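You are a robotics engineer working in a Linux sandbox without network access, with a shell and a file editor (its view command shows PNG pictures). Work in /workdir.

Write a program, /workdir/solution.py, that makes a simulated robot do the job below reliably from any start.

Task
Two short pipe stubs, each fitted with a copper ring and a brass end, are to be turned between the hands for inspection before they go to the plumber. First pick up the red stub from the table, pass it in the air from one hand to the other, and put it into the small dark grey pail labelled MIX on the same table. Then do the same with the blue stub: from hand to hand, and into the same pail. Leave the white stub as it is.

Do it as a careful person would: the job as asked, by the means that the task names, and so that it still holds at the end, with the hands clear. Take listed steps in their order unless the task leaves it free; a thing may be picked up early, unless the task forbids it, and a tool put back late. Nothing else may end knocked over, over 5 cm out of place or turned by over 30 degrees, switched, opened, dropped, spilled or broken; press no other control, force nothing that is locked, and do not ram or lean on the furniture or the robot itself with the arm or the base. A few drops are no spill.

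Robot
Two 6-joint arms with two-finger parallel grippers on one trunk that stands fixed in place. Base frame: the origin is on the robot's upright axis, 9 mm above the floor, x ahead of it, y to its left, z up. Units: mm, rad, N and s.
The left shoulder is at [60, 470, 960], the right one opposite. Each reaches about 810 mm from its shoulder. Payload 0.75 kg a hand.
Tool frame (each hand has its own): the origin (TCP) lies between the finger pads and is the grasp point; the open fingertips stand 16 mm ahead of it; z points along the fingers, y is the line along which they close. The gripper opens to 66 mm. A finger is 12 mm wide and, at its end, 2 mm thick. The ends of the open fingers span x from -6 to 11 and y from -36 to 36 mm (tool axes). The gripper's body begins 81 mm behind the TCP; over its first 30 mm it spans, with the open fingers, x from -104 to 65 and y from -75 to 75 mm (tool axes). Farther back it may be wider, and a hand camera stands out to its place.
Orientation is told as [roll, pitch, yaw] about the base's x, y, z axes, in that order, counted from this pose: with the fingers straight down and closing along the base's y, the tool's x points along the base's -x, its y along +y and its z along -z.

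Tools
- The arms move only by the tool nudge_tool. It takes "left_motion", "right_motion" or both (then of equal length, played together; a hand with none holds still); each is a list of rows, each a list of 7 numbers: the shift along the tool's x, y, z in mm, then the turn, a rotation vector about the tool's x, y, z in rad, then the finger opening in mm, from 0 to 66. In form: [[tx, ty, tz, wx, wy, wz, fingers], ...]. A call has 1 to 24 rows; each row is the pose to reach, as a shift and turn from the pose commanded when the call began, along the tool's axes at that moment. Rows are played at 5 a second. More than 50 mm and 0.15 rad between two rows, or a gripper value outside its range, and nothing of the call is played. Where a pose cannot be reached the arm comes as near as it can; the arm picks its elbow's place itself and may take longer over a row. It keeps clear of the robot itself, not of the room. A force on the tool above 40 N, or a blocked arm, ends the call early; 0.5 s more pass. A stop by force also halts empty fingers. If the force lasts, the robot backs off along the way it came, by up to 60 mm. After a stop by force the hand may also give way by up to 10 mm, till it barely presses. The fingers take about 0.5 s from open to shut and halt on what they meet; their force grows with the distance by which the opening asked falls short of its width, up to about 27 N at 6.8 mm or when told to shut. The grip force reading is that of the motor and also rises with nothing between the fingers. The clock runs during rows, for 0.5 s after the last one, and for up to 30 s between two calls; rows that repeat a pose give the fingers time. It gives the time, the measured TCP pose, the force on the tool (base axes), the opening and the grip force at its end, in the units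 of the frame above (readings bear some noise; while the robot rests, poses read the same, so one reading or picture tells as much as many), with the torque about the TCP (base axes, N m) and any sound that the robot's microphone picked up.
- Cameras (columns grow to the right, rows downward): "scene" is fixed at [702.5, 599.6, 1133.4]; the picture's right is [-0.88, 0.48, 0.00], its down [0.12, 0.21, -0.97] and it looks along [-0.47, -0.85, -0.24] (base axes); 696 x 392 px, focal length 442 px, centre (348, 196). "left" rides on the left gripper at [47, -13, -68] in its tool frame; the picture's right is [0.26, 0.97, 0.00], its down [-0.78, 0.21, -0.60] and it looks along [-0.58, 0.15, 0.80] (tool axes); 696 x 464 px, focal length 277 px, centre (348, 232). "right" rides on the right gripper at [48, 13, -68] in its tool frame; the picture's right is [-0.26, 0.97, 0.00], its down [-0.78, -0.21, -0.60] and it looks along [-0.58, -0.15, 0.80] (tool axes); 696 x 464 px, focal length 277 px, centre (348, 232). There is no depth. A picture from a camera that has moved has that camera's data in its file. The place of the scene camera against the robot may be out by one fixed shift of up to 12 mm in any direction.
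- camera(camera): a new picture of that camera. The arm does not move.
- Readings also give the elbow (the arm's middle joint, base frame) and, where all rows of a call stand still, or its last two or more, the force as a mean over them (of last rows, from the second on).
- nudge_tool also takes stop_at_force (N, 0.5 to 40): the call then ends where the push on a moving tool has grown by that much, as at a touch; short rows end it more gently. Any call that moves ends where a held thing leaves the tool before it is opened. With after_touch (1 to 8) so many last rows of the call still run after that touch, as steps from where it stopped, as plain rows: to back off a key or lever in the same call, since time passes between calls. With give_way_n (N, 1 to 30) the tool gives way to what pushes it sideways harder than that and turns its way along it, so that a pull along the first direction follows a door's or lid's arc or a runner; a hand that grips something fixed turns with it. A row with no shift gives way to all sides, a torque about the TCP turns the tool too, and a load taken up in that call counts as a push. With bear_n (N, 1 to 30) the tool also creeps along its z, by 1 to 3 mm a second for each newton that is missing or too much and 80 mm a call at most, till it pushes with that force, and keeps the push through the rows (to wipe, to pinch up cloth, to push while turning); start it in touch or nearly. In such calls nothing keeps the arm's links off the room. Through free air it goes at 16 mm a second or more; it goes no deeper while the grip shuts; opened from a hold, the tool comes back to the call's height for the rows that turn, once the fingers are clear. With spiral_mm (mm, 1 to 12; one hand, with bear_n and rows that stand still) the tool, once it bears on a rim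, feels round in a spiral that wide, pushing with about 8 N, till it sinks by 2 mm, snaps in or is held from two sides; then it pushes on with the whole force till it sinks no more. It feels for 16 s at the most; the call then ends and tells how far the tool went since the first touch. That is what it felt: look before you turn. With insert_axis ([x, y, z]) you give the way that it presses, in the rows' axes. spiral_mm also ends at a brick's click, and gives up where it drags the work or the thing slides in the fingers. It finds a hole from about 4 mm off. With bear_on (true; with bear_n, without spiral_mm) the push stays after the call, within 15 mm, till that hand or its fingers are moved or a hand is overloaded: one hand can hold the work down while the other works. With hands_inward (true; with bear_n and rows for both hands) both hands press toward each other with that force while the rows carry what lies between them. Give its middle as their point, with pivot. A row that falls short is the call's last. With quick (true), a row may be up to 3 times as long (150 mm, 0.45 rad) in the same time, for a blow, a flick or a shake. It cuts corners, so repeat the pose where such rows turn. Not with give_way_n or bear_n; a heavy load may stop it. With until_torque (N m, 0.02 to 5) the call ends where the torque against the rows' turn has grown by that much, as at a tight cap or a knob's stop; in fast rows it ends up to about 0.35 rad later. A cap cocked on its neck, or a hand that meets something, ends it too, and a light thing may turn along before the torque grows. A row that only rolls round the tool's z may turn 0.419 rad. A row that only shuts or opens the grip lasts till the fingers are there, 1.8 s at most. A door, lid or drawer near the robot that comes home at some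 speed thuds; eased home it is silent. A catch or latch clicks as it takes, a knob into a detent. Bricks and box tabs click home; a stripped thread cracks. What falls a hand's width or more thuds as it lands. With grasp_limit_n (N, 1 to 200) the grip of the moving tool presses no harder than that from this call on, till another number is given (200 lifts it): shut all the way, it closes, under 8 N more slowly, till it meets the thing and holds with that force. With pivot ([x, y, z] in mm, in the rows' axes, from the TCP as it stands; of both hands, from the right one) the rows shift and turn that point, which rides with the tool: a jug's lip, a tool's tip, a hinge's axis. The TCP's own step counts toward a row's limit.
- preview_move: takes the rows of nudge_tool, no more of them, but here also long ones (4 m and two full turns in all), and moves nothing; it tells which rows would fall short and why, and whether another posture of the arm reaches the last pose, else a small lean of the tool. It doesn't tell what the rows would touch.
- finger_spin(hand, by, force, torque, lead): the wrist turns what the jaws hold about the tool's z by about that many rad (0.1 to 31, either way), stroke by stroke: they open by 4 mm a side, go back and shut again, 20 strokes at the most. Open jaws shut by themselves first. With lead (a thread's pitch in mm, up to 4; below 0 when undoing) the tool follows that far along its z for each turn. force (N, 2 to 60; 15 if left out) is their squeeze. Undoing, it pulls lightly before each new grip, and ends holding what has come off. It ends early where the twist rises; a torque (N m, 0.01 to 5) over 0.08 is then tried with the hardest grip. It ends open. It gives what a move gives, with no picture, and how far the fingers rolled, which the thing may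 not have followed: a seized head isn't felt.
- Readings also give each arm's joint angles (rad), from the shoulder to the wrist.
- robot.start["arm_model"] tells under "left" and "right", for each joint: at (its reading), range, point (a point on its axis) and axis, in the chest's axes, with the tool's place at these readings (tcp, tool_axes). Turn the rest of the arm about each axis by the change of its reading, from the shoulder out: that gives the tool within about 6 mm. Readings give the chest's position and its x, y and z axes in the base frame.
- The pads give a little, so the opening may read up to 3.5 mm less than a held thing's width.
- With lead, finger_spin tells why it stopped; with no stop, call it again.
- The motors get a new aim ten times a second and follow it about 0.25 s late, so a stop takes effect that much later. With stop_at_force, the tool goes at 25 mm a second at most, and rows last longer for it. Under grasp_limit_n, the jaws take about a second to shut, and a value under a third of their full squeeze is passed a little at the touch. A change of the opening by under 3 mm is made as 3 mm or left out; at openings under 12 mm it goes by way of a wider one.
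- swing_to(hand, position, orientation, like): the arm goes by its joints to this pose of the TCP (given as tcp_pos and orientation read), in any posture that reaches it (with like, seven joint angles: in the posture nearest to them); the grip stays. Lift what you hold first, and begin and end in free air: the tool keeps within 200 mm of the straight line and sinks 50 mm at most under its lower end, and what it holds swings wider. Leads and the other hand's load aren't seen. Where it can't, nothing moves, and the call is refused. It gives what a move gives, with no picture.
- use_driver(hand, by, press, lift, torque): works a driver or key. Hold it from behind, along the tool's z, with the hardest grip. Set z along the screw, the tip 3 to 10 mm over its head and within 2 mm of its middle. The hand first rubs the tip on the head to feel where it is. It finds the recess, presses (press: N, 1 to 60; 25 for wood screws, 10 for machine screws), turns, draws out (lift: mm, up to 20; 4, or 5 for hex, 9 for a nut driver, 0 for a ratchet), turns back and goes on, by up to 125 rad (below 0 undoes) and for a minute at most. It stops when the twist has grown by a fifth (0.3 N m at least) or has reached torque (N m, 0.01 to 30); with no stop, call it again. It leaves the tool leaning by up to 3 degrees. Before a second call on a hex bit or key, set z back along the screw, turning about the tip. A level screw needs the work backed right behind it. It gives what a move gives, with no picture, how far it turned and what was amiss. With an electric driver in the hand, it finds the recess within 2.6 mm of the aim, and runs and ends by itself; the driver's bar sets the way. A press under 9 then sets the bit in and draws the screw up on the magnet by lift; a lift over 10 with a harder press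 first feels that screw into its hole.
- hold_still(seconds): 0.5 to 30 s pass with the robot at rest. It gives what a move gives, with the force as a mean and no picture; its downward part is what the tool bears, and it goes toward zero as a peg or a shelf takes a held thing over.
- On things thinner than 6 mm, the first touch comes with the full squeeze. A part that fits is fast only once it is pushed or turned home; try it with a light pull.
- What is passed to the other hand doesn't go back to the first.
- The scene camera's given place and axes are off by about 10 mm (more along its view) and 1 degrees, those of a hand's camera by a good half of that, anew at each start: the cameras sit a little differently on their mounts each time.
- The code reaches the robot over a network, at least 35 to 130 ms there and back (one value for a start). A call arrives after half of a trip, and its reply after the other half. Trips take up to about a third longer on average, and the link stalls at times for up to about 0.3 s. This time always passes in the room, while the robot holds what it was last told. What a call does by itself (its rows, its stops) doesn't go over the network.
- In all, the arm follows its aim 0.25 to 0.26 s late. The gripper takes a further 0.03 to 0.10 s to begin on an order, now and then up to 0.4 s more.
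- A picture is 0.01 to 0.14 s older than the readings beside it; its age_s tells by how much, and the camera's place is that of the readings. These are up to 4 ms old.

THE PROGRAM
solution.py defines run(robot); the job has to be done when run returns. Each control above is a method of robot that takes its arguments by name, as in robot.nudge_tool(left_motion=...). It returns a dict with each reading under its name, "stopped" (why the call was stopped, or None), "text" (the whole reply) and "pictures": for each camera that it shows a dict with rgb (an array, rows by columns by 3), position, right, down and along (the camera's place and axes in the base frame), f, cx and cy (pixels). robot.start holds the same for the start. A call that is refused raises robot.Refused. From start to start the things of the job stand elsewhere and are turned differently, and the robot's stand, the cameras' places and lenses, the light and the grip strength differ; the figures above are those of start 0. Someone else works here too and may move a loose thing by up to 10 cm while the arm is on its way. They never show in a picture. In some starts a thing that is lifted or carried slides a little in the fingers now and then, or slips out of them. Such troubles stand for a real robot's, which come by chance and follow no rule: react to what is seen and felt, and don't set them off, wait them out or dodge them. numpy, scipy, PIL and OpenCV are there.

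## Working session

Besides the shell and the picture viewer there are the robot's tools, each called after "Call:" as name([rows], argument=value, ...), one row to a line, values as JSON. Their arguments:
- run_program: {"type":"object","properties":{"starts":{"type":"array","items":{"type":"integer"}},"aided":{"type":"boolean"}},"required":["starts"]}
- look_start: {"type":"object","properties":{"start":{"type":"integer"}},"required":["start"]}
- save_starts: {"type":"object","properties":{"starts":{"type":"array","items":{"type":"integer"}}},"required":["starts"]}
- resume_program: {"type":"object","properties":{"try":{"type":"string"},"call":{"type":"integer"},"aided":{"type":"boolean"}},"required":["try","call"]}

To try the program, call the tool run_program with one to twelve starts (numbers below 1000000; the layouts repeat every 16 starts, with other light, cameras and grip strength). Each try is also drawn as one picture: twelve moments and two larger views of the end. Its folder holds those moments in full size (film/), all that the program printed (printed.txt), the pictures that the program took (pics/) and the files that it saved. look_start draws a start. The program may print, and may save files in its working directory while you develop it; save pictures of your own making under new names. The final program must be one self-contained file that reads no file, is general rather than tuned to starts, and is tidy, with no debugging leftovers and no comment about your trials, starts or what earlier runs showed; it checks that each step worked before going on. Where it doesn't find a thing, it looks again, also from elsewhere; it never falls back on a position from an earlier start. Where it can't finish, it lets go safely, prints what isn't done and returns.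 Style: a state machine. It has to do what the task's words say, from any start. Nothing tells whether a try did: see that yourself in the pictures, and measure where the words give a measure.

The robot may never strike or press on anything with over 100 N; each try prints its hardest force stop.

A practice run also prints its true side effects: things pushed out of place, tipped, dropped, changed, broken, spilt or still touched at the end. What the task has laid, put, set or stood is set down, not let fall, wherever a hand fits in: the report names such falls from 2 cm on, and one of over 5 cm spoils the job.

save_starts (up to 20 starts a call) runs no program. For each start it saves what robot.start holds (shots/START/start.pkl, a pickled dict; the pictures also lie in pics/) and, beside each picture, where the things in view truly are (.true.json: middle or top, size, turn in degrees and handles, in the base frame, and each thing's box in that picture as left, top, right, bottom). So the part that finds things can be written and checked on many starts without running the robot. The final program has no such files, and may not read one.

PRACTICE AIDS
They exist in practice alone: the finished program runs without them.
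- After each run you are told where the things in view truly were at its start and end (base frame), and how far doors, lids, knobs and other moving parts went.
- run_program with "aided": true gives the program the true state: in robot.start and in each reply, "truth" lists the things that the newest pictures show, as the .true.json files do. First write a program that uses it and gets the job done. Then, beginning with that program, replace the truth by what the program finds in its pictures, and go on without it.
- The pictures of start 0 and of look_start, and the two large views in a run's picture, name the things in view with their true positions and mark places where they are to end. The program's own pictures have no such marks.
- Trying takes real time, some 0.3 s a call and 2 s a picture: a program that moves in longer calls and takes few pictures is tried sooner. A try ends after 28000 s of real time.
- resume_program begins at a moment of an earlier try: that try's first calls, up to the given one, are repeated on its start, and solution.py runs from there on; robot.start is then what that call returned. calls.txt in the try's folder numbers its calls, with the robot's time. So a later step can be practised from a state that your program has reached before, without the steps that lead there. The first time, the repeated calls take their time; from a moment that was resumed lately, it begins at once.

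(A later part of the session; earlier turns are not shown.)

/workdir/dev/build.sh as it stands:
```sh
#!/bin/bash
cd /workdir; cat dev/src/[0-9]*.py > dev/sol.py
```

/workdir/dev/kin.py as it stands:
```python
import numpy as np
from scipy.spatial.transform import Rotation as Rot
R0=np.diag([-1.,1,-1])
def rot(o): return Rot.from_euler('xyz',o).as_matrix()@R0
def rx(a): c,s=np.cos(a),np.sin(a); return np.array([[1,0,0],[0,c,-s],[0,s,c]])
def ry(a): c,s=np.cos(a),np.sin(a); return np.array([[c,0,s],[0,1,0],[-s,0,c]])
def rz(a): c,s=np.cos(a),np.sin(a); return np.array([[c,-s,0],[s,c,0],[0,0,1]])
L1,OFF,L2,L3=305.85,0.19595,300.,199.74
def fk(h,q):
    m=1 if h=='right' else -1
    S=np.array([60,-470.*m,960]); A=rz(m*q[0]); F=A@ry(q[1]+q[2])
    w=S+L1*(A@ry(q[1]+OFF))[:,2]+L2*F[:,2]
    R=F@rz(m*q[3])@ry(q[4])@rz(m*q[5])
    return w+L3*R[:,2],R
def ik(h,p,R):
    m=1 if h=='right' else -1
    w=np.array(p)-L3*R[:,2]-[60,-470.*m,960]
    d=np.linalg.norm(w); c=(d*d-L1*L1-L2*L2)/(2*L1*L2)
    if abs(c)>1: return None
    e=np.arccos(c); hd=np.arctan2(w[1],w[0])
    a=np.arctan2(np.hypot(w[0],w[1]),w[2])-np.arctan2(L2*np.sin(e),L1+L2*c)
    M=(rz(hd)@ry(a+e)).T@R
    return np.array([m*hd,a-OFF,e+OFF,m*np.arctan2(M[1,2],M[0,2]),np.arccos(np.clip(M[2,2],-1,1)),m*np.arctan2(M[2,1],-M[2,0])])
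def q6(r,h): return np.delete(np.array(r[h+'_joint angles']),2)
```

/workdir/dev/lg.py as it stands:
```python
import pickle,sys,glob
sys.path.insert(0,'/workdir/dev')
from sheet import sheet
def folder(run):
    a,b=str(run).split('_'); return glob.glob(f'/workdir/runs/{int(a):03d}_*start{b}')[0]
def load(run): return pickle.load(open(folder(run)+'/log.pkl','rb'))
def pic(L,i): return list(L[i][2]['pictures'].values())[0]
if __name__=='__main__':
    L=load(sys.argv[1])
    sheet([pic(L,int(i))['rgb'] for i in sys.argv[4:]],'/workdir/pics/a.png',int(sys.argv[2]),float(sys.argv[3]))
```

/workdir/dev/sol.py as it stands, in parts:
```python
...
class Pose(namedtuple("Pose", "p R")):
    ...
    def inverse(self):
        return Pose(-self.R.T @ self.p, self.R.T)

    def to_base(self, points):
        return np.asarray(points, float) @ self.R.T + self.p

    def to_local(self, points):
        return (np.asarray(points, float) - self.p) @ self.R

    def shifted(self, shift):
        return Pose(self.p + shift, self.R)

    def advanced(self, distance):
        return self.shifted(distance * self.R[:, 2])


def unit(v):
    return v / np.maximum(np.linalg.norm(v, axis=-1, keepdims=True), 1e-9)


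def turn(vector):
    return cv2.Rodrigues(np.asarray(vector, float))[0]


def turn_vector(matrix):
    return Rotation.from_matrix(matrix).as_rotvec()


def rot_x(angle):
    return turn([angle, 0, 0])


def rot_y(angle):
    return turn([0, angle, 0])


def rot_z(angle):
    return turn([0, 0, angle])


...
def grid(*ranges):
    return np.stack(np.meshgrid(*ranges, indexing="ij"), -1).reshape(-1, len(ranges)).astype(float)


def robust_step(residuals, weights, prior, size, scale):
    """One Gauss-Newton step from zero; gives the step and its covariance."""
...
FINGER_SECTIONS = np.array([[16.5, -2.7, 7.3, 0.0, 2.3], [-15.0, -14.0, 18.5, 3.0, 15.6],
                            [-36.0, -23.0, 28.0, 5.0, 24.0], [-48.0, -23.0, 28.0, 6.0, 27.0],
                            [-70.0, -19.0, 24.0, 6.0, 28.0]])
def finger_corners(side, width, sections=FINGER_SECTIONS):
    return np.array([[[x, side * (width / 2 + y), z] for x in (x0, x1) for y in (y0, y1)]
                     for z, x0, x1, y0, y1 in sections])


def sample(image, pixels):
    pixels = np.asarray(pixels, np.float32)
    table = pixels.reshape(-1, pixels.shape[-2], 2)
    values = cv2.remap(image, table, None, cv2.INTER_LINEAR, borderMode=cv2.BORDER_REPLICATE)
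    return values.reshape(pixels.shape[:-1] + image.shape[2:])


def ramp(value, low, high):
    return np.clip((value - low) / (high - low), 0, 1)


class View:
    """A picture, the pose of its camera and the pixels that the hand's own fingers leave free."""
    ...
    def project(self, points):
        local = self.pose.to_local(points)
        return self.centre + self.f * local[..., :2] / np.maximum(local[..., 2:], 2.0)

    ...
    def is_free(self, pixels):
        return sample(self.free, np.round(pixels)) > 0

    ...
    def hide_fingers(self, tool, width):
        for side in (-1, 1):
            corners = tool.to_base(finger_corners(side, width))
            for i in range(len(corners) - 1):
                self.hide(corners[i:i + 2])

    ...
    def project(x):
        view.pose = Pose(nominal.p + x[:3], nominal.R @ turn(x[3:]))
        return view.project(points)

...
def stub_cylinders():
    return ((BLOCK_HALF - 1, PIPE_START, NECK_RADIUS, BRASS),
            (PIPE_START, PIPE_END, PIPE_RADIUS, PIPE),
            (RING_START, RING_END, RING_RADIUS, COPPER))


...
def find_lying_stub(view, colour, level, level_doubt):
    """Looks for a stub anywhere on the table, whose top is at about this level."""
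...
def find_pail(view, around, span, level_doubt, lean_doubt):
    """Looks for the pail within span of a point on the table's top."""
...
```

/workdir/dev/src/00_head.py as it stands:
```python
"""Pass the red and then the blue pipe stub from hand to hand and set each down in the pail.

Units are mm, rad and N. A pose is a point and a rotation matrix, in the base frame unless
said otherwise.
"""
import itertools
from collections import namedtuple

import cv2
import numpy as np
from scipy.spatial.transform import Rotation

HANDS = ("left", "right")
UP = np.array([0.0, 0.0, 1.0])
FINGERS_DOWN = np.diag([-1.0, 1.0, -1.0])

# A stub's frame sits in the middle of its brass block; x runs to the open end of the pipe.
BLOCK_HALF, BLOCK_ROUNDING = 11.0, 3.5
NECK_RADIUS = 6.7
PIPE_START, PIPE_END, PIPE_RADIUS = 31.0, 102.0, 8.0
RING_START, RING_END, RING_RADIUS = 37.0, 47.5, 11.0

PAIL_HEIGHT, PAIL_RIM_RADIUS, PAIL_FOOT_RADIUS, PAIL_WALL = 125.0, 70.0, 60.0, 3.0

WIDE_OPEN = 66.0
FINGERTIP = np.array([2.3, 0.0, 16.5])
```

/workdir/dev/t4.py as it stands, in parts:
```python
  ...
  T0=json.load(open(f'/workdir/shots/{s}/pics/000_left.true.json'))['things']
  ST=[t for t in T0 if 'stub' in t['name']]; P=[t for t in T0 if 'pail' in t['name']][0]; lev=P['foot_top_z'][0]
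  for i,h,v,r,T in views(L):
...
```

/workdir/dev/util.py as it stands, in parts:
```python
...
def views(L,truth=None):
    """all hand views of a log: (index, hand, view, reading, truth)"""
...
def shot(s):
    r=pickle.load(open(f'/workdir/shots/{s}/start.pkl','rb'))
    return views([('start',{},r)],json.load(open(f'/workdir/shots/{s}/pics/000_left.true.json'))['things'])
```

View /workdir/pics/a.png

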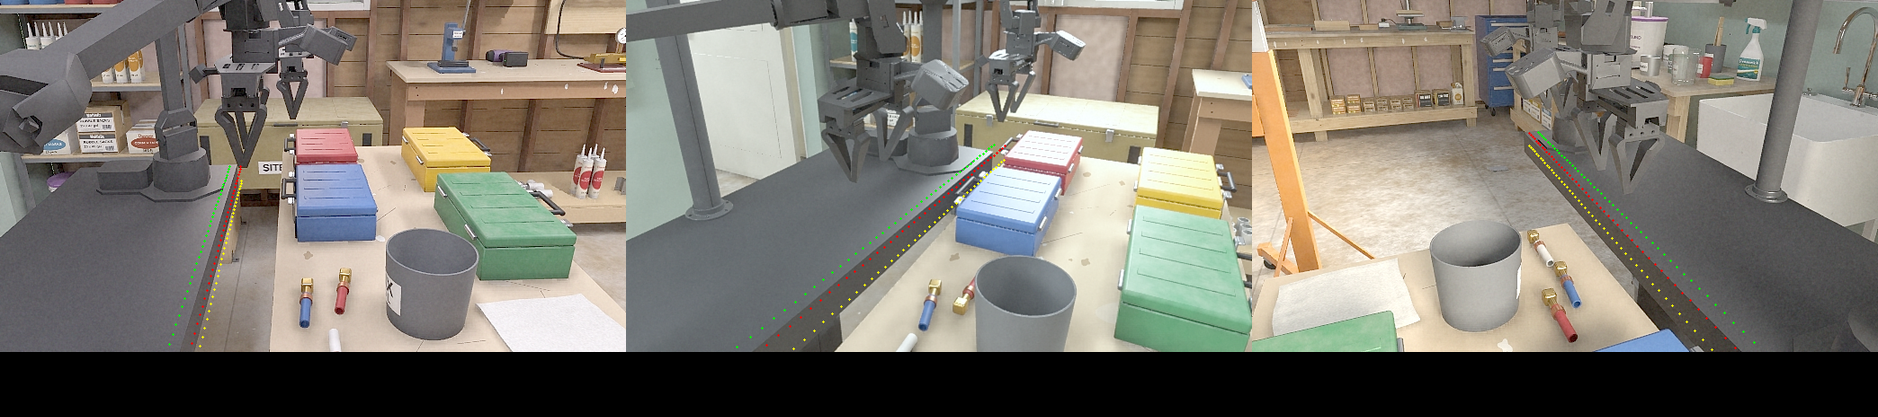

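```bash
cd /workdir/dev/src && cat > 40_arm.py <<'E'
# ---------------------------------------------------------------- the arms

UPPER_ARM, UPPER_ARM_CRANK, FOREARM, WRIST_TO_TCP = 305.85, 0.19595, 300.0, 199.74
JOINT_LOW = np.array([-0.3, -0.9, 0.5, -1.7, 0.25, -2.95])
JOINT_HIGH = np.array([1.7, 1.17, 2.7, 1.7, 2.1, 2.95])
JOINT_FRICTION = np.array([3.5, 17.5, 7.5, 3.0, 4.5, 3.0]) / 1000
FAST, SLOW = 28.0, 11.0


class Trouble(Exception):
    """A step didn't go as planned."""


class Link:
    """The robot and its latest readings."""

    def __init__(self, robot):
        self.robot = robot
        self.readings = robot.start

    def nudge(self, hand, rows):
        try:
            self.readings = self.robot.nudge_tool(**{hand + "_motion": rows})
        except self.robot.Refused as refusal:
            raise Trouble(f"a move of the {hand} hand was refused: {refusal}") from refusal
        return self.readings

    def picture(self, camera):
        return self.robot.camera(camera=camera)["pictures"][camera]


def camera_pose(picture):
    axes = np.column_stack([picture["right"], picture["down"], picture["along"]])
    return Pose(np.array(picture["position"], float), Rotation.from_matrix(axes).as_matrix())


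def strain(joints):
    """The cost of a posture: it grows near the joints' ends and with a stretched arm."""
    if joints is None:
        return np.inf
    room = np.minimum(joints - JOINT_LOW, JOINT_HIGH - joints)
    wanted = np.array([0.2, 0.15, 0.55, 0.7, 0.45, 0.35])
    return np.inf if room.min() < 0.06 else 6 * float((ramp(room, wanted, 0) ** 2).sum())


class Arm:
    """One arm with its gripper and camera. Its joints and poses are true ones, not as read."""

    def __init__(self, link, name):
        self.link, self.name = link, name
        self.mirror = 1 if name == "right" else -1
        self.shoulder = np.array([60.0, -470.0 * self.mirror, 960.0])
        self.joint_offset = np.zeros(6)
        self.opening = WIDE_OPEN
        self.table_colour = np.array([0.12, 0.2])
        angles = link.readings[name + "_orientation"]
        read = Pose(np.array(link.readings[name + "_tcp_pos"]),
                    Rotation.from_euler("xyz", angles).as_matrix() @ FINGERS_DOWN)
        self.mount = read.inverse() @ camera_pose(link.readings["pictures"][name])
        self.command = self.read_joints
        self.sag = np.zeros(6)
        self.heading = np.zeros(6)

    @property
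    def read_joints(self):
        return np.delete(self.link.readings[self.name + "_joint angles"], 2)

    @property
    def joints(self):
        return self.read_joints + self.joint_offset

    @property
    def pose(self):
        return self.pose_at(self.joints)

    @property
    def width(self):
        return self.link.readings[self.name + "_width"]

    def pose_at(self, q):
        plane = rot_z(self.mirror * q[0])
        upper, fore = plane @ rot_y(q[1] + UPPER_ARM_CRANK), plane @ rot_y(q[1] + q[2])
        hand = fore @ rot_z(self.mirror * q[3]) @ rot_y(q[4]) @ rot_z(self.mirror * q[5])
        reach = UPPER_ARM * upper + FOREARM * fore + WRIST_TO_TCP * hand
        return Pose(self.shoulder + reach[:, 2], hand)

    def joints_for(self, pose):
        wrist = pose.advanced(-WRIST_TO_TCP).p - self.shoulder
        cosine = (wrist @ wrist - UPPER_ARM ** 2 - FOREARM ** 2) / (2 * UPPER_ARM * FOREARM)
        if abs(cosine) > 1:
            return None
        bend, bearing = np.arccos(cosine), np.arctan2(wrist[1], wrist[0])
        lean = (np.arctan2(np.hypot(wrist[0], wrist[1]), wrist[2])
                - np.arctan2(FOREARM * np.sin(bend), UPPER_ARM + FOREARM * cosine))
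        m = (rot_z(bearing) @ rot_y(lean + bend)).T @ pose.R
        q = np.array([bearing, lean - UPPER_ARM_CRANK, bend + UPPER_ARM_CRANK,
                      np.arctan2(m[1, 2], m[0, 2]), np.arccos(np.clip(m[2, 2], -1, 1)),
                      np.arctan2(m[2, 1], -m[2, 0])])
        q[[0, 3, 5]] *= self.mirror
        return q if np.all((JOINT_LOW < q) & (q < JOINT_HIGH)) else None

    def view_of(self, picture, read_joints, width):
        tool = self.pose_at(read_joints + self.joint_offset)
        view = View(picture, tool @ self.mount)
        view.hide_fingers(tool, width)
        view.chroma -= self.table_colour
        return view

    def look(self):
        return self.view_of(self.link.picture(self.name), self.read_joints, self.width)

    def line_to(self, goal, pace):
        """The postures along a straight line of the TCP, one for each row."""
        start = self.pose
        swing = turn_vector(start.R.T @ goal.R)
        count = int(max(np.linalg.norm(goal.p - start.p), 220 * np.linalg.norm(swing)) / pace) + 1
        path = [self.joints_for(Pose(start.p + t * (goal.p - start.p), start.R @ turn(t * swing)))
                for t in np.arange(1, count + 1) / count]
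        if any(q is None for q in path) or np.abs(np.diff([self.joints] + path, axis=0)).max() > 1:
            raise Trouble(f"the {self.name} hand can't reach {goal.p.round()} in a line")
        return path

    def arc(self, start, goal):
        """The postures along an even turn of all joints, one for each row."""
        fine = np.linspace(start, goal, 13)
        poses = [self.pose_at(q) for q in fine]
        longest = max(max(np.linalg.norm(b.p - a.p), 220 * np.linalg.norm(b.R - a.R) / 2 ** 0.5)
                      for a, b in zip(poses, poses[1:]))
        return list(np.linspace(start, goal, int(12 * longest / FAST) + 2)[1:])

    def aims_for(self, path):
        """Joint commands that lead each joint by its sag and, the way it turns, by its friction."""
        aims, at, aim = [], self.joints, self.command
        for q in path:
            turning = np.abs(q - at) > 0.0015
            heading = np.where(turning, np.sign(q - at), self.heading)
            lead = self.sag + JOINT_FRICTION * heading - self.joint_offset
            if not aims:
                aims.append(np.where(turning, at + lead, aim))
            aim, at, self.heading = np.where(turning, q + lead, aim), np.where(turning, q, at), heading
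            aims.append(aim)
        return aims + [aim]

    def play(self, aims):
        """Sends joint commands as rows; gives why they were stopped, or None."""
        steps = [self.command]
        for aim in aims:
            hop = self.pose_at(steps[-1]).inverse() @ self.pose_at(aim)
            count = int(max(np.linalg.norm(hop.p) / 45, np.linalg.norm(turn_vector(hop.R)) / 0.14))
            steps += list(np.linspace(steps[-1], aim, count + 2)[1:])
        for first in range(1, len(steps), 24):
            origin, chunk = self.pose_at(self.command).inverse(), steps[first:first + 24]
            moves = [origin @ self.pose_at(q) for q in chunk]
            reply = self.link.nudge(self.name, [np.r_[m.p, turn_vector(m.R), self.opening].tolist()
                                                for m in moves])
            self.command = chunk[-1]
            if reply["stopped"] or "out of reach" in reply["text"]:
                self.command = self.read_joints
                return reply["stopped"] or "it fell short"
        return None

    def follow(self, path):
        before = self.read_joints
        stop = self.play(self.aims_for(path))
        if not stop:
            sliding = (self.read_joints - before) * self.heading > 0.003
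            lag = self.command - self.read_joints - self.sag
            excess = lag - np.clip(lag, -JOINT_FRICTION, JOINT_FRICTION)
            self.sag += np.where(sliding, 0.7 * (lag - JOINT_FRICTION * self.heading), excess)
        return stop

    def slide_to(self, goal, pace=SLOW, within=None):
        """Moves in a straight line; with within, corrects until the TCP is that near the goal."""
        for _ in range(3 if within else 1):
            stop = self.follow(self.line_to(goal, pace))
            miss = np.linalg.norm(self.pose.p - goal.p)
            if stop or miss > 20:
                raise Trouble(f"the {self.name} hand didn't get through: {stop or 'it is held up'}")
            if within and miss < within:
                return

    def swing_through(self, postures):
        corners = [self.joints, *postures]
        stop = self.follow([q for a, b in zip(corners, corners[1:]) for q in self.arc(a, b)])
        if stop:
            raise Trouble(f"the {self.name} hand didn't get through: {stop}")

    def set_opening(self, opening):
        self.opening = float(opening)
        self.play([self.command] * 2)


E
cat > 45_calib.py <<'E'
# ---------------------------------------------------------------- calibration

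Observation = namedtuple("Observation", "arm read_joints name points doubt")


def landmarks(name):
    return np.array([[0, 0, 0], [0, 0, PAIL_HEIGHT] if name == "pail" else [PIPE_END, 0, 0]], float)


def resting_pose(name, x, y, yaw, level):
    if name == "pail":
        return Pose(np.array([x, y, level]), np.eye(3))
    return Pose(np.array([x, y, level + BLOCK_HALF + 0.5]), rot_z(yaw) @ rot_y(0.033))


def calibrate(arms, observations):
    """Finds the joint offsets with which all views agree on one level table with still things.

    Sets the arms' offsets; gives the table's level and the things' poses.
    """
    names = sorted({seen.name for seen in observations})
    first = len(arms) * 6 + 1

    def camera(x, seen):
        offset = x[6 * arms.index(seen.arm):][:6]
        return seen.arm.pose_at(seen.read_joints + offset) @ seen.arm.mount

    def thing(x, name):
        return resting_pose(name, *x[first + 3 * names.index(name):][:3], x[first - 1])

    def residuals(x):
        misses = []
        for seen in observations:
            miss = camera(x, seen).to_local(thing(x, seen.name).to_base(landmarks(seen.name)))
            miss -= seen.points
            sight, distance = unit(seen.points), np.linalg.norm(seen.points[0])
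            depth = (miss * sight).sum(axis=1, keepdims=True) * sight
            misses.append((miss - depth) / (0.004 * distance) + depth / (seen.doubt + 0.01 * distance))
        return np.ravel(misses)

    x = np.zeros(first + 3 * len(names))
    x[:first - 1] = np.ravel([arm.joint_offset for arm in arms])
    for i, name in enumerate(names):
        ends = np.median([camera(x, seen).to_base(seen.points)
                          for seen in observations if seen.name == name], axis=0)
        axis = ends[1] - ends[0]
        x[first + 3 * i:][:3] = ends[0, 0], ends[0, 1], np.arctan2(axis[1], axis[0])
        x[first - 1] += (ends[0, 2] - (name != "pail") * BLOCK_HALF) / len(names)
    usual = np.tile([0.02, 0.012, 0.015, 0.05, 0.05, 0.07], len(arms))
    for scale in (60, 40, 20, 10, 6, 5, 4, 4):
        x = x + robust_step(lambda d: residuals(x + d), 0.5,
                            lambda d: (x + d)[:first - 1] / usual, len(x), scale)[0]
    for i, arm in enumerate(arms):
        arm.joint_offset = x[6 * i:][:6]
    return x[first - 1], {name: thing(x, name) for name in names}


E
cat > 50_plan.py <<'E'
# ---------------------------------------------------------------- keeping clear

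# The hand behind its fingers as boxes in the tool frame: rail, camera, motor, housing, wrist.
HAND_BOXES = (((-26, -75, -104), (26, 75, -79)), ((26, -26, -92), (66, 26, -66)),
              ((-35, -18, -135), (20, 18, -104)), ((-104, -24, -140), (-35, 24, -92)),
              ((-38, -38, -225), (38, 38, -135)))
PLATFORM_FRONT, PLATFORM_TOP = 195.0, 836.0
CLUTTER_HEIGHT = 100.0


def box_surface(low, high):
    points = grid(*[np.linspace(a, b, int((b - a) / 13) + 2) for a, b in zip(low, high)])
    return points[((points == low) | (points == high)).any(axis=1)]


HAND_BODY = np.vstack([box_surface(*box) for box in HAND_BOXES])


@functools.cache
def finger_points(width):
    rising = FINGER_SECTIONS[::-1]
    heights = np.r_[np.arange(16.5, -15, -4.5), np.arange(-15, -80, -7)]
    sections = np.column_stack([heights] + [np.interp(heights, rising[:, 0], column)
                                            for column in rising.T[1:]])
    corners = np.vstack([finger_corners(side, width, sections) for side in (-1, 1)])
    return np.vstack([corners.reshape(-1, 3), corners[:, 1::2].mean(axis=1)])


def hand_points(width):
    return np.vstack([HAND_BODY, finger_points(round(width))])


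def stub_points():
    around = np.arange(8) * np.pi / 4
    hoops = [[x, radius * np.cos(a), radius * np.sin(a)] for start, end, radius, _ in stub_cylinders()
             for x in np.linspace(start, end, int((end - start) / 12) + 2) for a in around]
    return np.vstack([hoops, grid(*[[1 - BLOCK_HALF, BLOCK_HALF - 1]] * 3)])


def corner_gap(a, b):
    """Signed distance from the corner region in which both a and b are negative."""
    return np.hypot(np.maximum(a, 0), np.maximum(b, 0)) + np.minimum(np.maximum(a, b), 0)


def stub_gap(stub, points):
    local = stub.to_local(points)
    outside = np.abs(local) - BLOCK_HALF
    gaps = [corner_gap(outside[..., 0], corner_gap(outside[..., 1], outside[..., 2])).min()]
    off_axis = np.hypot(local[..., 1], local[..., 2])
    for start, end, radius, _ in stub_cylinders():
        along = np.maximum(start - local[..., 0], local[..., 0] - end)
        gaps.append(corner_gap(along, off_axis - radius).min())
    return float(min(gaps))


def cloud_gap(cloud, points):
    return float(min(KDTree(cloud).query(points, distance_upper_bound=60)[0].min(), 60))


def crowding(gap, least, ample):
    """The cost of passing an obstacle with this gap."""
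    return np.inf if gap < least else 10 * float(ramp(gap, ample, least)) ** 2


class Table:
    """What is known of the table and the things on it."""

    def __init__(self, level):
        self.level = level
        self.pail = None
        self.stubs = {}
        self.clutter = None

    def map_clutter(self, views):
        """Marks the ground that strongly coloured, bulky things cover in all views of it."""
        xs, ys = np.arange(150, 800, 10), np.arange(-400, 600, 10)
        cells = grid(xs, ys, [self.level])
        bare, covered = np.zeros(len(cells)), np.zeros(len(cells))
        for view in views:
            pixels = view.project(cells)
            lit = view.is_free(pixels) & (sample(view.value, pixels) > 45)
            coloured = np.abs(sample(view.chroma, pixels)).sum(axis=1) > 0.6
            bare += lit & ~coloured
            covered += lit & coloured
        taken = (covered > bare).reshape(len(xs), len(ys)).astype(np.uint8)
        taken = cv2.morphologyEx(taken, cv2.MORPH_OPEN, np.ones((5, 5), np.uint8))
        gaps = 10 * cv2.distanceTransform(1 - taken, cv2.DIST_L2, 5) - 8
        self.clutter = (np.minimum(gaps, 1000).T.copy(), cells[0, :2])

    def pail_gap(self, points, hollow=False):
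        local = points - self.pail.p
        flare = (PAIL_RIM_RADIUS - PAIL_FOOT_RADIUS) * ramp(local[..., 2], 0, PAIL_HEIGHT)
        outside = np.hypot(local[..., 0], local[..., 1]) - PAIL_FOOT_RADIUS - flare
        if hollow:
            outside = np.maximum(outside, -outside - PAIL_WALL)
        return float(corner_gap(outside, local[..., 2] - PAIL_HEIGHT).min())

    def room_gap(self, points):
        """The gap to the robot's own platform and to the clutter."""
        gaps, corner = self.clutter
        beside = sample(gaps, (points[..., :2] - corner) / 10)
        return float(min(corner_gap(points[..., 0] - PLATFORM_FRONT, points[..., 2] - PLATFORM_TOP).min(),
                         corner_gap(beside, points[..., 2] - self.level - CLUTTER_HEIGHT).min()))

    def stubs_gap(self, points, but=None):
        return min([stub_gap(pose, points) for colour, pose in self.stubs.items() if colour != but],
                   default=np.inf)


def cheapest(options, further_cost):
    """Of (cost, option) pairs, the option that is cheapest with its further cost added."""
    best_cost, best = np.inf, None
    for cost, option in sorted(options, key=lambda pair: pair[0]):
        if cost >= best_cost:
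            break
        cost += further_cost(option)
        if cost < best_cost:
            best_cost, best = cost, option
    return best


# ---------------------------------------------------------------- choosing poses

# A grip is the tool's pose in the stub's frame, and the opening with which the fingers get there.
Grip = namedtuple("Grip", "tool opening")
TIP_GAP = 3.0
HOVER = 90.0


def grip_pose(along, depth, roll, pitch, flipped):
    """The tool closing across the stub's axis at along, its fingertips depth beyond that point.

    Pitch 0 is square to the axis; at a quarter turn the hand lies beyond the pipe's open end.
    """
    axes = rot_x(roll) @ rot_y(pitch) @ FINGERS_DOWN @ rot_z(np.pi * flipped)
    return Pose(np.array([along, 0, 0]) - axes @ (FINGERTIP - depth * UP), axes)


def plan_pick(arm, table, colour):
    """The best grip on a lying stub that leaves the pipe's open end to the other hand."""
    stub = table.stubs[colour]
    options = []
    for (along, cost, rolls), pitch, flipped, opening in itertools.product(
            ((0.0, 0.0, (0, -8, 8)), (42.0, 1.5, range(-24, 25, 8))),
            np.radians(np.arange(-45, 46, 15)), (False, True), (46, 40, 34)):
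        for roll in np.radians(rolls):
            tool = stub @ grip_pose(along, 0, roll, pitch, flipped)
            lowest = tool.to_base(finger_points(opening))[:, 2].min()
            depth = (lowest - table.level - TIP_GAP) / -tool.R[2, 2]
            reach = max(strain(arm.joints_for(tool.advanced(d))) for d in (depth, -HOVER))
            options.append((cost + 3 * pitch ** 2 + 10 * roll ** 2 + 2.5 * flipped + reach
                            + ((46 - opening) / 9) ** 2 + 0.5 * crowding(depth, 1.5, 7),
                            Grip(grip_pose(along, depth, roll, pitch, flipped), opening)))

    def crowded(grip):
        tools = [(stub @ grip.tool).advanced(-back) for back in (0, 30, 60)]
        points = np.vstack([tool.to_base(hand_points(grip.opening)) for tool in tools])
        body = tools[0].to_base(HAND_BODY)
        return (crowding(table.pail_gap(points), 4, 20) + crowding(table.room_gap(points), 6, 25)
                + crowding(body[:, 2].min() - table.level, 10, 25)
                + crowding(table.stubs_gap(points, but=colour), -4, 6))

    return cheapest(options, crowded)


def plan_route(arm, table, goal, load, other):
    """Postures by which the arm, with load as points in its tool frame, gets clear to the goal."""
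    start, end = arm.joints, arm.joints_for(goal)
    other_hand = other.pose.to_base(hand_points(other.width))

    def raised(q, height):
        """The posture lifted, drawn in to the shoulder and with the hand more upright."""
        pose = arm.pose_at(q)
        inward = unit((arm.shoulder - pose.p) * [1, 1, 0])
        return [arm.joints_for(pose.shifted(height * (UP + 0.4 * inward)))] if height else []

    options = []
    for up, down in itertools.product((0, 50, 100, 160), repeat=2):
        route = raised(start, up) + raised(end, down) + [end] if end is not None else [None]
        if all(q is not None for q in route):
            options.append(((up + down) / 80, route))

    def crowded(route):
        corners = [start, *route]
        path = [q for a, b in zip(corners, corners[1:]) for q in arm.arc(a, b)]
        gaps = []
        for q in [start, *path]:
            points = arm.pose_at(q).to_base(load)
            gaps.append(min(table.pail_gap(points), table.room_gap(points),
                            points[:, 2].min() - table.level - 2 * BLOCK_HALF,
                            cloud_gap(other_hand, points)))
        return crowding(min(gaps), min(10, gaps[0] - 2, gaps[-1] - 2), min(40, gaps[0], gaps[-1]))

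    return cheapest(options, crowded)


E
sed -i 's/^import itertools/import functools\nimport itertools/; s/^from scipy.spatial.transform/from scipy.spatial import KDTree\nfrom scipy.spatial.transform/' 00_head.py
cd /workdir; dev/build.sh; cat > dev/t6.py <<'E'
from util import *
class RB: pass
for s in (0,3,11):
  L=load(f'4_{s}'); rb=RB(); rb.start=L[0][2]; link=Link(rb); arms=[Arm(link,h) for h in HANDS]
  T0=json.load(open(f'/workdir/shots/{s}/pics/000_left.true.json'))['things']
  ST=dict(zip(('red','blue','white'),[t for t in T0 if 'stub' in t['name']])); ST['pail']=[t for t in T0 if 'pail' in t['name']][0]
  obs=[]
  for k,(i,h,v,r,T) in enumerate(views(L)):
    arm=arms[HANDS.index(h)]; arm.mount=v.mount; link.readings=r
    for n in ST:
        f=find_pail(v,np.array([450,0,760.]),220,25,.08) if n=='pail' else find_lying_stub(v,n,760,25)
        if f and f.doubt<6: obs.append((k,Observation(arm,arm.read_joints,n,v.pose.to_local(f.pose.to_base(landmarks(n))),f.doubt)))
  for sub in (range(26),(0,1,3,6,9,12,15,18,21,24),(0,1,4,7,10,16,19,22)):
    for a in arms: a.joint_offset=np.zeros(6)
    t0=time.time(); lev,P=calibrate(arms,[o for k,o in obs if k in sub])
    print(s,[np.degrees(a.joint_offset) for a in arms],'lev %.1f'%(lev-ST['pail']['foot_top_z'][0]),[(P[n].to_base([0,0,62.5] if n=='pail' else [45.5,0,0])-ST[n]['centre'])[:2] for n in ('red','pail')],'%.1f'%(time.time()-t0))
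E
python3 dev/t6.py
```

```text
0 [array([ 0. ,  0.1, -0.4, -0.4,  2.9, -7.1]), array([-1.4, -0.5,  0.3,  3.4,  2.3, -0.3])] lev 1.8 [array([-4. ,  0.6]), array([-8.7,  2.5])] 1.3
0 [array([-0.2,  0.1, -0.4, -0.4,  2.9, -7.2]), array([-1.5, -0.4,  0.2,  3.3,  2.1, -0.5])] lev 1.5 [array([-2.9,  1.9]), array([-7.5,  3.7])] 0.5
0 [array([-0.4,  0.2, -0.2, -0.2,  2.8, -7. ]), array([-1.3, -0.2,  0.5,  3.2,  1.5, -0.4])] lev -1.7 [array([-3.4,  3.4]), array([-7.3,  5.8])] 0.4
3 [array([ 0.3,  0. , -1.1,  1.4, -3.1, -1.6]), array([-0.8, -0.2, -0.5, -1. ,  0.2, -3.6])] lev 6.7 [array([11.9, -8.3]), array([ 4.9, -7.2])] 1.5
3 [array([ 0.3,  0.1, -0.9,  1.4, -3.4, -1.8]), array([-0.9, -0.4, -0.1, -0.9, -0.2, -3.4])] lev 5.5 [array([12.2, -9.2]), array([ 4.3, -8. ])] 0.6
3 [array([ 0.2,  0.1, -0.4,  1.4, -3.5, -1.4]), array([-0.6,  0.3, -0.4, -0.8, -0.5, -3.4])] lev 1.4 [array([11.5, -5. ]), array([ 4.4, -4.6])] 0.4
11 [array([-0.8, -0.1, -0.1,  0.5, -0.9,  2.1]), array([-1.4, -0.2, -0.3,  4. , -2.1, -0. ])] lev 1.2 [array([9.6, 2.7]), array([7.4, 3.8])] 1.3
11 [array([-0.6,  0. , -0.2,  0.5, -0.8,  2.2]), array([-1.1, -0.4,  0. ,  3.9, -2.2,  0.7])] lev -0.1 [array([8.1, 1.8]), array([5.5, 2.5])] 0.5
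11 [array([-0.8, -0. , -0. ,  0.5, -0.8,  2.1]), array([-1.1,  0.1, -0.2,  3.9, -2.5,  0.3])] lev -2.0 [array([8.9, 4.5]), array([6.4, 5.1])] 0.4
```

```bash
cd /workdir; ls; ls dev dev/src runs; wc dev/src/*; cat dev/build.sh; cat dev/src/00_head.py dev/src/10_geom.py dev/src/20_view.py
```

```text
dev
pics
runs
shots
solution.py
start0
summ.py
dev:
base0.py
build.sh
cal.pkl
err.pkl
fing.py
kin.py
lg.py
sheet.py
sol.py
src
t1.py
t2.py
t3.py
t4.py
t5.py
t6.py
util.py

dev/src:
00_head.py
10_geom.py
20_view.py
30_stub.py
35_pail.py
40_arm.py
45_calib.py
50_plan.py

runs:
002_start0
003_start0
003_start12
003_start7
003_start9
004_start0
004_start11
004_start3
   30   139   882 dev/src/00_head.py
   72   238  2028 dev/src/10_geom.py
  151   864  7204 dev/src/20_view.py
  199  1220  9889 dev/src/30_stub.py
  109   676  5999 dev/src/35_pail.py
  192   934  8446 dev/src/40_arm.py
   57   302  2447 dev/src/45_calib.py
  196  1026  8713 dev/src/50_plan.py
 1006  5399 45608 total
#!/bin/bash
cd /workdir; cat dev/src/[0-9]*.py > dev/sol.py
"""Pass the red and then the blue pipe stub from hand to hand and set each down in the pail.

Units are mm, rad and N. A pose is a point and a rotation matrix, in the base frame unless
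said otherwise.
"""
import functools
import itertools
from collections import namedtuple

import cv2
import numpy as np
from scipy.spatial import KDTree
from scipy.spatial.transform import Rotation

HANDS = ("left", "right")
UP = np.array([0.0, 0.0, 1.0])
FINGERS_DOWN = np.diag([-1.0, 1.0, -1.0])

# A stub's frame sits in the middle of its brass block; x runs to the open end of the pipe.
BLOCK_HALF, BLOCK_ROUNDING = 11.0, 3.5
NECK_RADIUS = 6.7
PIPE_START, PIPE_END, PIPE_RADIUS = 31.0, 102.0, 8.0
RING_START, RING_END, RING_RADIUS = 37.0, 47.5, 11.0

PAIL_HEIGHT, PAIL_RIM_RADIUS, PAIL_FOOT_RADIUS, PAIL_WALL = 125.0, 70.0, 60.0, 3.0

WIDE_OPEN = 66.0
FINGERTIP = np.array([2.3, 0.0, 16.5])


# ---------------------------------------------------------------- geometry

class Pose(namedtuple("Pose", "p R")):
    def __matmul__(self, other):
        return Pose(self.p + self.R @ other.p, self.R @ other.R)

    def inverse(self):
        return Pose(-self.R.T @ self.p, self.R.T)

    def to_base(self, points):
        return np.asarray(points, float) @ self.R.T + self.p

    def to_local(self, points):
        return (np.asarray(points, float) - self.p) @ self.R

    def shifted(self, shift):
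        return Pose(self.p + shift, self.R)

    def advanced(self, distance):
        return self.shifted(distance * self.R[:, 2])


def unit(v):
    return v / np.maximum(np.linalg.norm(v, axis=-1, keepdims=True), 1e-9)


def turn(vector):
    return cv2.Rodrigues(np.asarray(vector, float))[0]


def turn_vector(matrix):
    return Rotation.from_matrix(matrix).as_rotvec()


def rot_x(angle):
    return turn([angle, 0, 0])


def rot_y(angle):
    return turn([0, angle, 0])


def rot_z(angle):
    return turn([0, 0, angle])


def angle_between(a, b):
    return float(np.arccos(np.clip(unit(a) @ unit(b), -1, 1)))


def axes_along(x_axis, z_hint):
    """Axes with the given x and with z as near to the hint as can be."""
    x = unit(x_axis)
    y = unit(np.cross(z_hint, x))
    return np.column_stack([x, y, np.cross(x, y)])


def grid(*ranges):
    return np.stack(np.meshgrid(*ranges, indexing="ij"), -1).reshape(-1, len(ranges)).astype(float)


def robust_step(residuals, weights, prior, size, scale):
    """One Gauss-Newton step from zero; gives the step and its covariance."""
    zero, probes = np.zeros(size), 1e-4 * np.eye(size)
    r, s = residuals(zero), prior(zero)
    jr = np.column_stack([residuals(d) - r for d in probes]) / 1e-4
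    js = np.column_stack([prior(d) - s for d in probes]) / 1e-4
    w = weights / (1 + (r / scale) ** 2) ** 2
    covariance = np.linalg.inv(jr.T @ (jr * w[:, None]) + js.T @ js + 1e-6 * np.eye(size))
    return -covariance @ (jr.T @ (w * r) + js.T @ s), covariance


# ---------------------------------------------------------------- pictures

# One finger, as x, distance outward from the inner face of its tip, and z in the tool frame.
FINGER_EDGES = np.array([[[-19.3, 4.7, -30.0], [-2.7, 0.1, 16.0]],
                         [[-0.5, 0.0, 16.5], [5.5, 0.1, 16.8]],
                         [[7.3, 2.3, 16.0], [13.7, 15.6, -15.0]]])
# Its cross-sections: z, least and greatest x, least and greatest distance outward.
FINGER_SECTIONS = np.array([[16.5, -2.7, 7.3, 0.0, 2.3], [-15.0, -14.0, 18.5, 3.0, 15.6],
                            [-36.0, -23.0, 28.0, 5.0, 24.0], [-48.0, -23.0, 28.0, 6.0, 27.0],
                            [-70.0, -19.0, 24.0, 6.0, 28.0]])


def finger_corners(side, width, sections=FINGER_SECTIONS):
    return np.array([[[x, side * (width / 2 + y), z] for x in (x0, x1) for y in (y0, y1)]
                     for z, x0, x1, y0, y1 in sections])


def sample(image, pixels):
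    pixels = np.asarray(pixels, np.float32)
    table = pixels.reshape(-1, pixels.shape[-2], 2)
    values = cv2.remap(image, table, None, cv2.INTER_LINEAR, borderMode=cv2.BORDER_REPLICATE)
    return values.reshape(pixels.shape[:-1] + image.shape[2:])


def ramp(value, low, high):
    return np.clip((value - low) / (high - low), 0, 1)


class View:
    """A picture, the pose of its camera and the pixels that the hand's own fingers leave free."""

    def __init__(self, picture, pose):
        self.pose = pose
        self.f = picture["f"]
        self.centre = np.array([picture["cx"], picture["cy"]]) - 0.5
        self.rgb = cv2.GaussianBlur(np.asarray(picture["rgb"], np.float32), (0, 0), 0.7)
        self.value = self.rgb.max(axis=2)
        self.free = np.zeros(self.value.shape, np.uint8)
        self.free[2:-2, 2:-2] = 1
        logs = np.log(self.rgb + 8)
        self.chroma = logs[..., :2] - logs[..., 1:]

    def project(self, points):
        local = self.pose.to_local(points)
        return self.centre + self.f * local[..., :2] / np.maximum(local[..., 2:], 2.0)

    def rays(self, pixels):
        flat = (np.asarray(pixels, float) - self.centre) / self.f
        return unit(np.concatenate([flat, np.ones_like(flat[..., :1])], -1) @ self.pose.R.T)

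    def on_plane(self, pixels, point, normal):
        """Where the pixels' rays meet a plane; very far away where they miss it."""
        rays = self.rays(pixels)
        nearness = (rays @ normal) / ((point - self.pose.p) @ normal)
        return self.pose.p + rays / np.maximum(nearness, 1e-4)[..., None]

    def normals(self, points, tangents):
        along = unit(self.project(points + 0.1 * tangents) - self.project(points))
        return np.stack([along[..., 1], -along[..., 0]], -1)

    def is_free(self, pixels):
        return sample(self.free, np.round(pixels)) > 0

    def hide(self, corners):
        outline = cv2.convexHull(self.project(corners.reshape(-1, 3)).round().astype(np.int32))
        cv2.fillConvexPoly(self.free, outline, 0)
        cv2.polylines(self.free, [outline], True, 0, 3)

    def hide_fingers(self, tool, width):
        for side in (-1, 1):
            corners = tool.to_base(finger_corners(side, width))
            for i in range(len(corners) - 1):
                self.hide(corners[i:i + 2])

    def scan_lines(self, pixels, normals, reach):
        """Pixels at half-pixel steps along each normal, and their distances from the middle."""
        offsets = np.arange(-2 * round(reach) - 2, 2 * round(reach) + 3) / 2
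        return pixels[:, None] + offsets[:, None] * normals[:, None], offsets

    def strongest_rise(self, profiles, lines, offsets):
        """On each scan line: where its profile rises most, and by how much."""
        free = self.is_free(lines)
        rise = (profiles[:, 4:] - profiles[:, :-4]) * (free[:, 4:] & free[:, :-4])
        nearness = 1 - 0.5 * (offsets[2:-2] / offsets[-1]) ** 2
        best, rows = (rise * nearness).argmax(axis=1), np.arange(len(rise))
        return lines[rows, best + 2], rise[rows, best]

    def sharpen(self, pixels, normals):
        """Moves edge pixels to where the colour is midway between those on the two sides."""
        offsets = np.linspace(-2.5, 2.5, 11)
        colours = sample(self.rgb, pixels[:, None] + offsets[:, None] * normals[:, None])
        change = colours[:, -1] - colours[:, 0]
        share = np.einsum("nkc,nc->nk", colours - colours[:, :1], change)
        share = np.clip(share / ((change ** 2).sum(axis=1, keepdims=True) + 1), 0, 1)
        shift = 2.5 - 0.25 * (share[:, 1:] + share[:, :-1]).sum(axis=1)
        return pixels + np.clip(shift, -1.2, 1.2)[:, None] * normals


def finger_outline(width):
    points, tangents = [], []
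    for side in (-1, 1):
        for (a, b), count in zip((FINGER_EDGES + [0, width / 2, 0]) * [1, side, 1], (14, 6, 12)):
            points.append(a + np.linspace(0.05, 0.95, count)[:, None] * (b - a))
            tangents.append(np.tile(side * unit(b - a), (count, 1)))
    return np.vstack(points), np.vstack(tangents)


def fit_camera_mount(pictures, width, nominal):
    """A hand camera's true pose in its tool frame, from the outline of the black fingers.

    Also gives the share of that outline which was found.
    """
    brightest = np.max([picture["rgb"] for picture in pictures], axis=0)
    view = View(dict(pictures[0], rgb=brightest), nominal)
    light = np.log(view.value + 15)
    points, tangents = finger_outline(width)
    normals = view.normals(points, tangents)
    shift = np.zeros(3)
    for step, gap in ((2.0, 6.0), (0.5, 2.5)):
        shifts = shift + step * grid(*[np.arange(-11, 12)] * 3)
        pixels = view.project(points - shifts[:, None])
        inside = sample(light, pixels - gap * normals)
        outside = sample(light, pixels + gap * normals)
        merit = np.clip(outside - inside, -1, 1) - ramp(inside, 4.4, 5.0)
        shift = shifts[(merit.mean(axis=1) - 5e-5 * (shifts ** 2).sum(axis=1)).argmax()]

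    def project(x):
        view.pose = Pose(nominal.p + x[:3], nominal.R @ turn(x[3:]))
        return view.project(points)

    x = np.r_[shift, 0, 0, 0]
    for reach in (6, 4, 3, 2, 2):
        lines, offsets = view.scan_lines(project(x), normals, reach)
        found, rise = view.strongest_rise(sample(view.value, lines), lines, offsets)
        found = view.sharpen(found, normals)
        x = x + robust_step(lambda d: ((project(x + d) - found) * normals).sum(axis=1),
                            4.0 * (rise > 12), lambda d: (x + d) / np.repeat([6.0, 0.01], 3),
                            6, reach / 1.5)[0]
    miss = np.abs(((project(x) - found) * normals).sum(axis=1))
    return view.pose, float(np.mean((rise > 12) & (miss < 1.0)))


def table_chroma(view, level):
    """The table's colour as this camera renders it; other colours are judged against it."""
    pixels = view.project(grid(np.arange(280, 560, 8), np.arange(-100, 200, 8), [level]))
    bright = view.is_free(pixels) & (sample(view.value, pixels) > 90)
    unclipped = bright & (sample(view.value, pixels) < 250)
    chosen = unclipped if unclipped.sum() > 0.5 * bright.sum() else bright
    return np.median(sample(view.chroma, pixels)[chosen], axis=0) if chosen.sum() > 50 else None
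```

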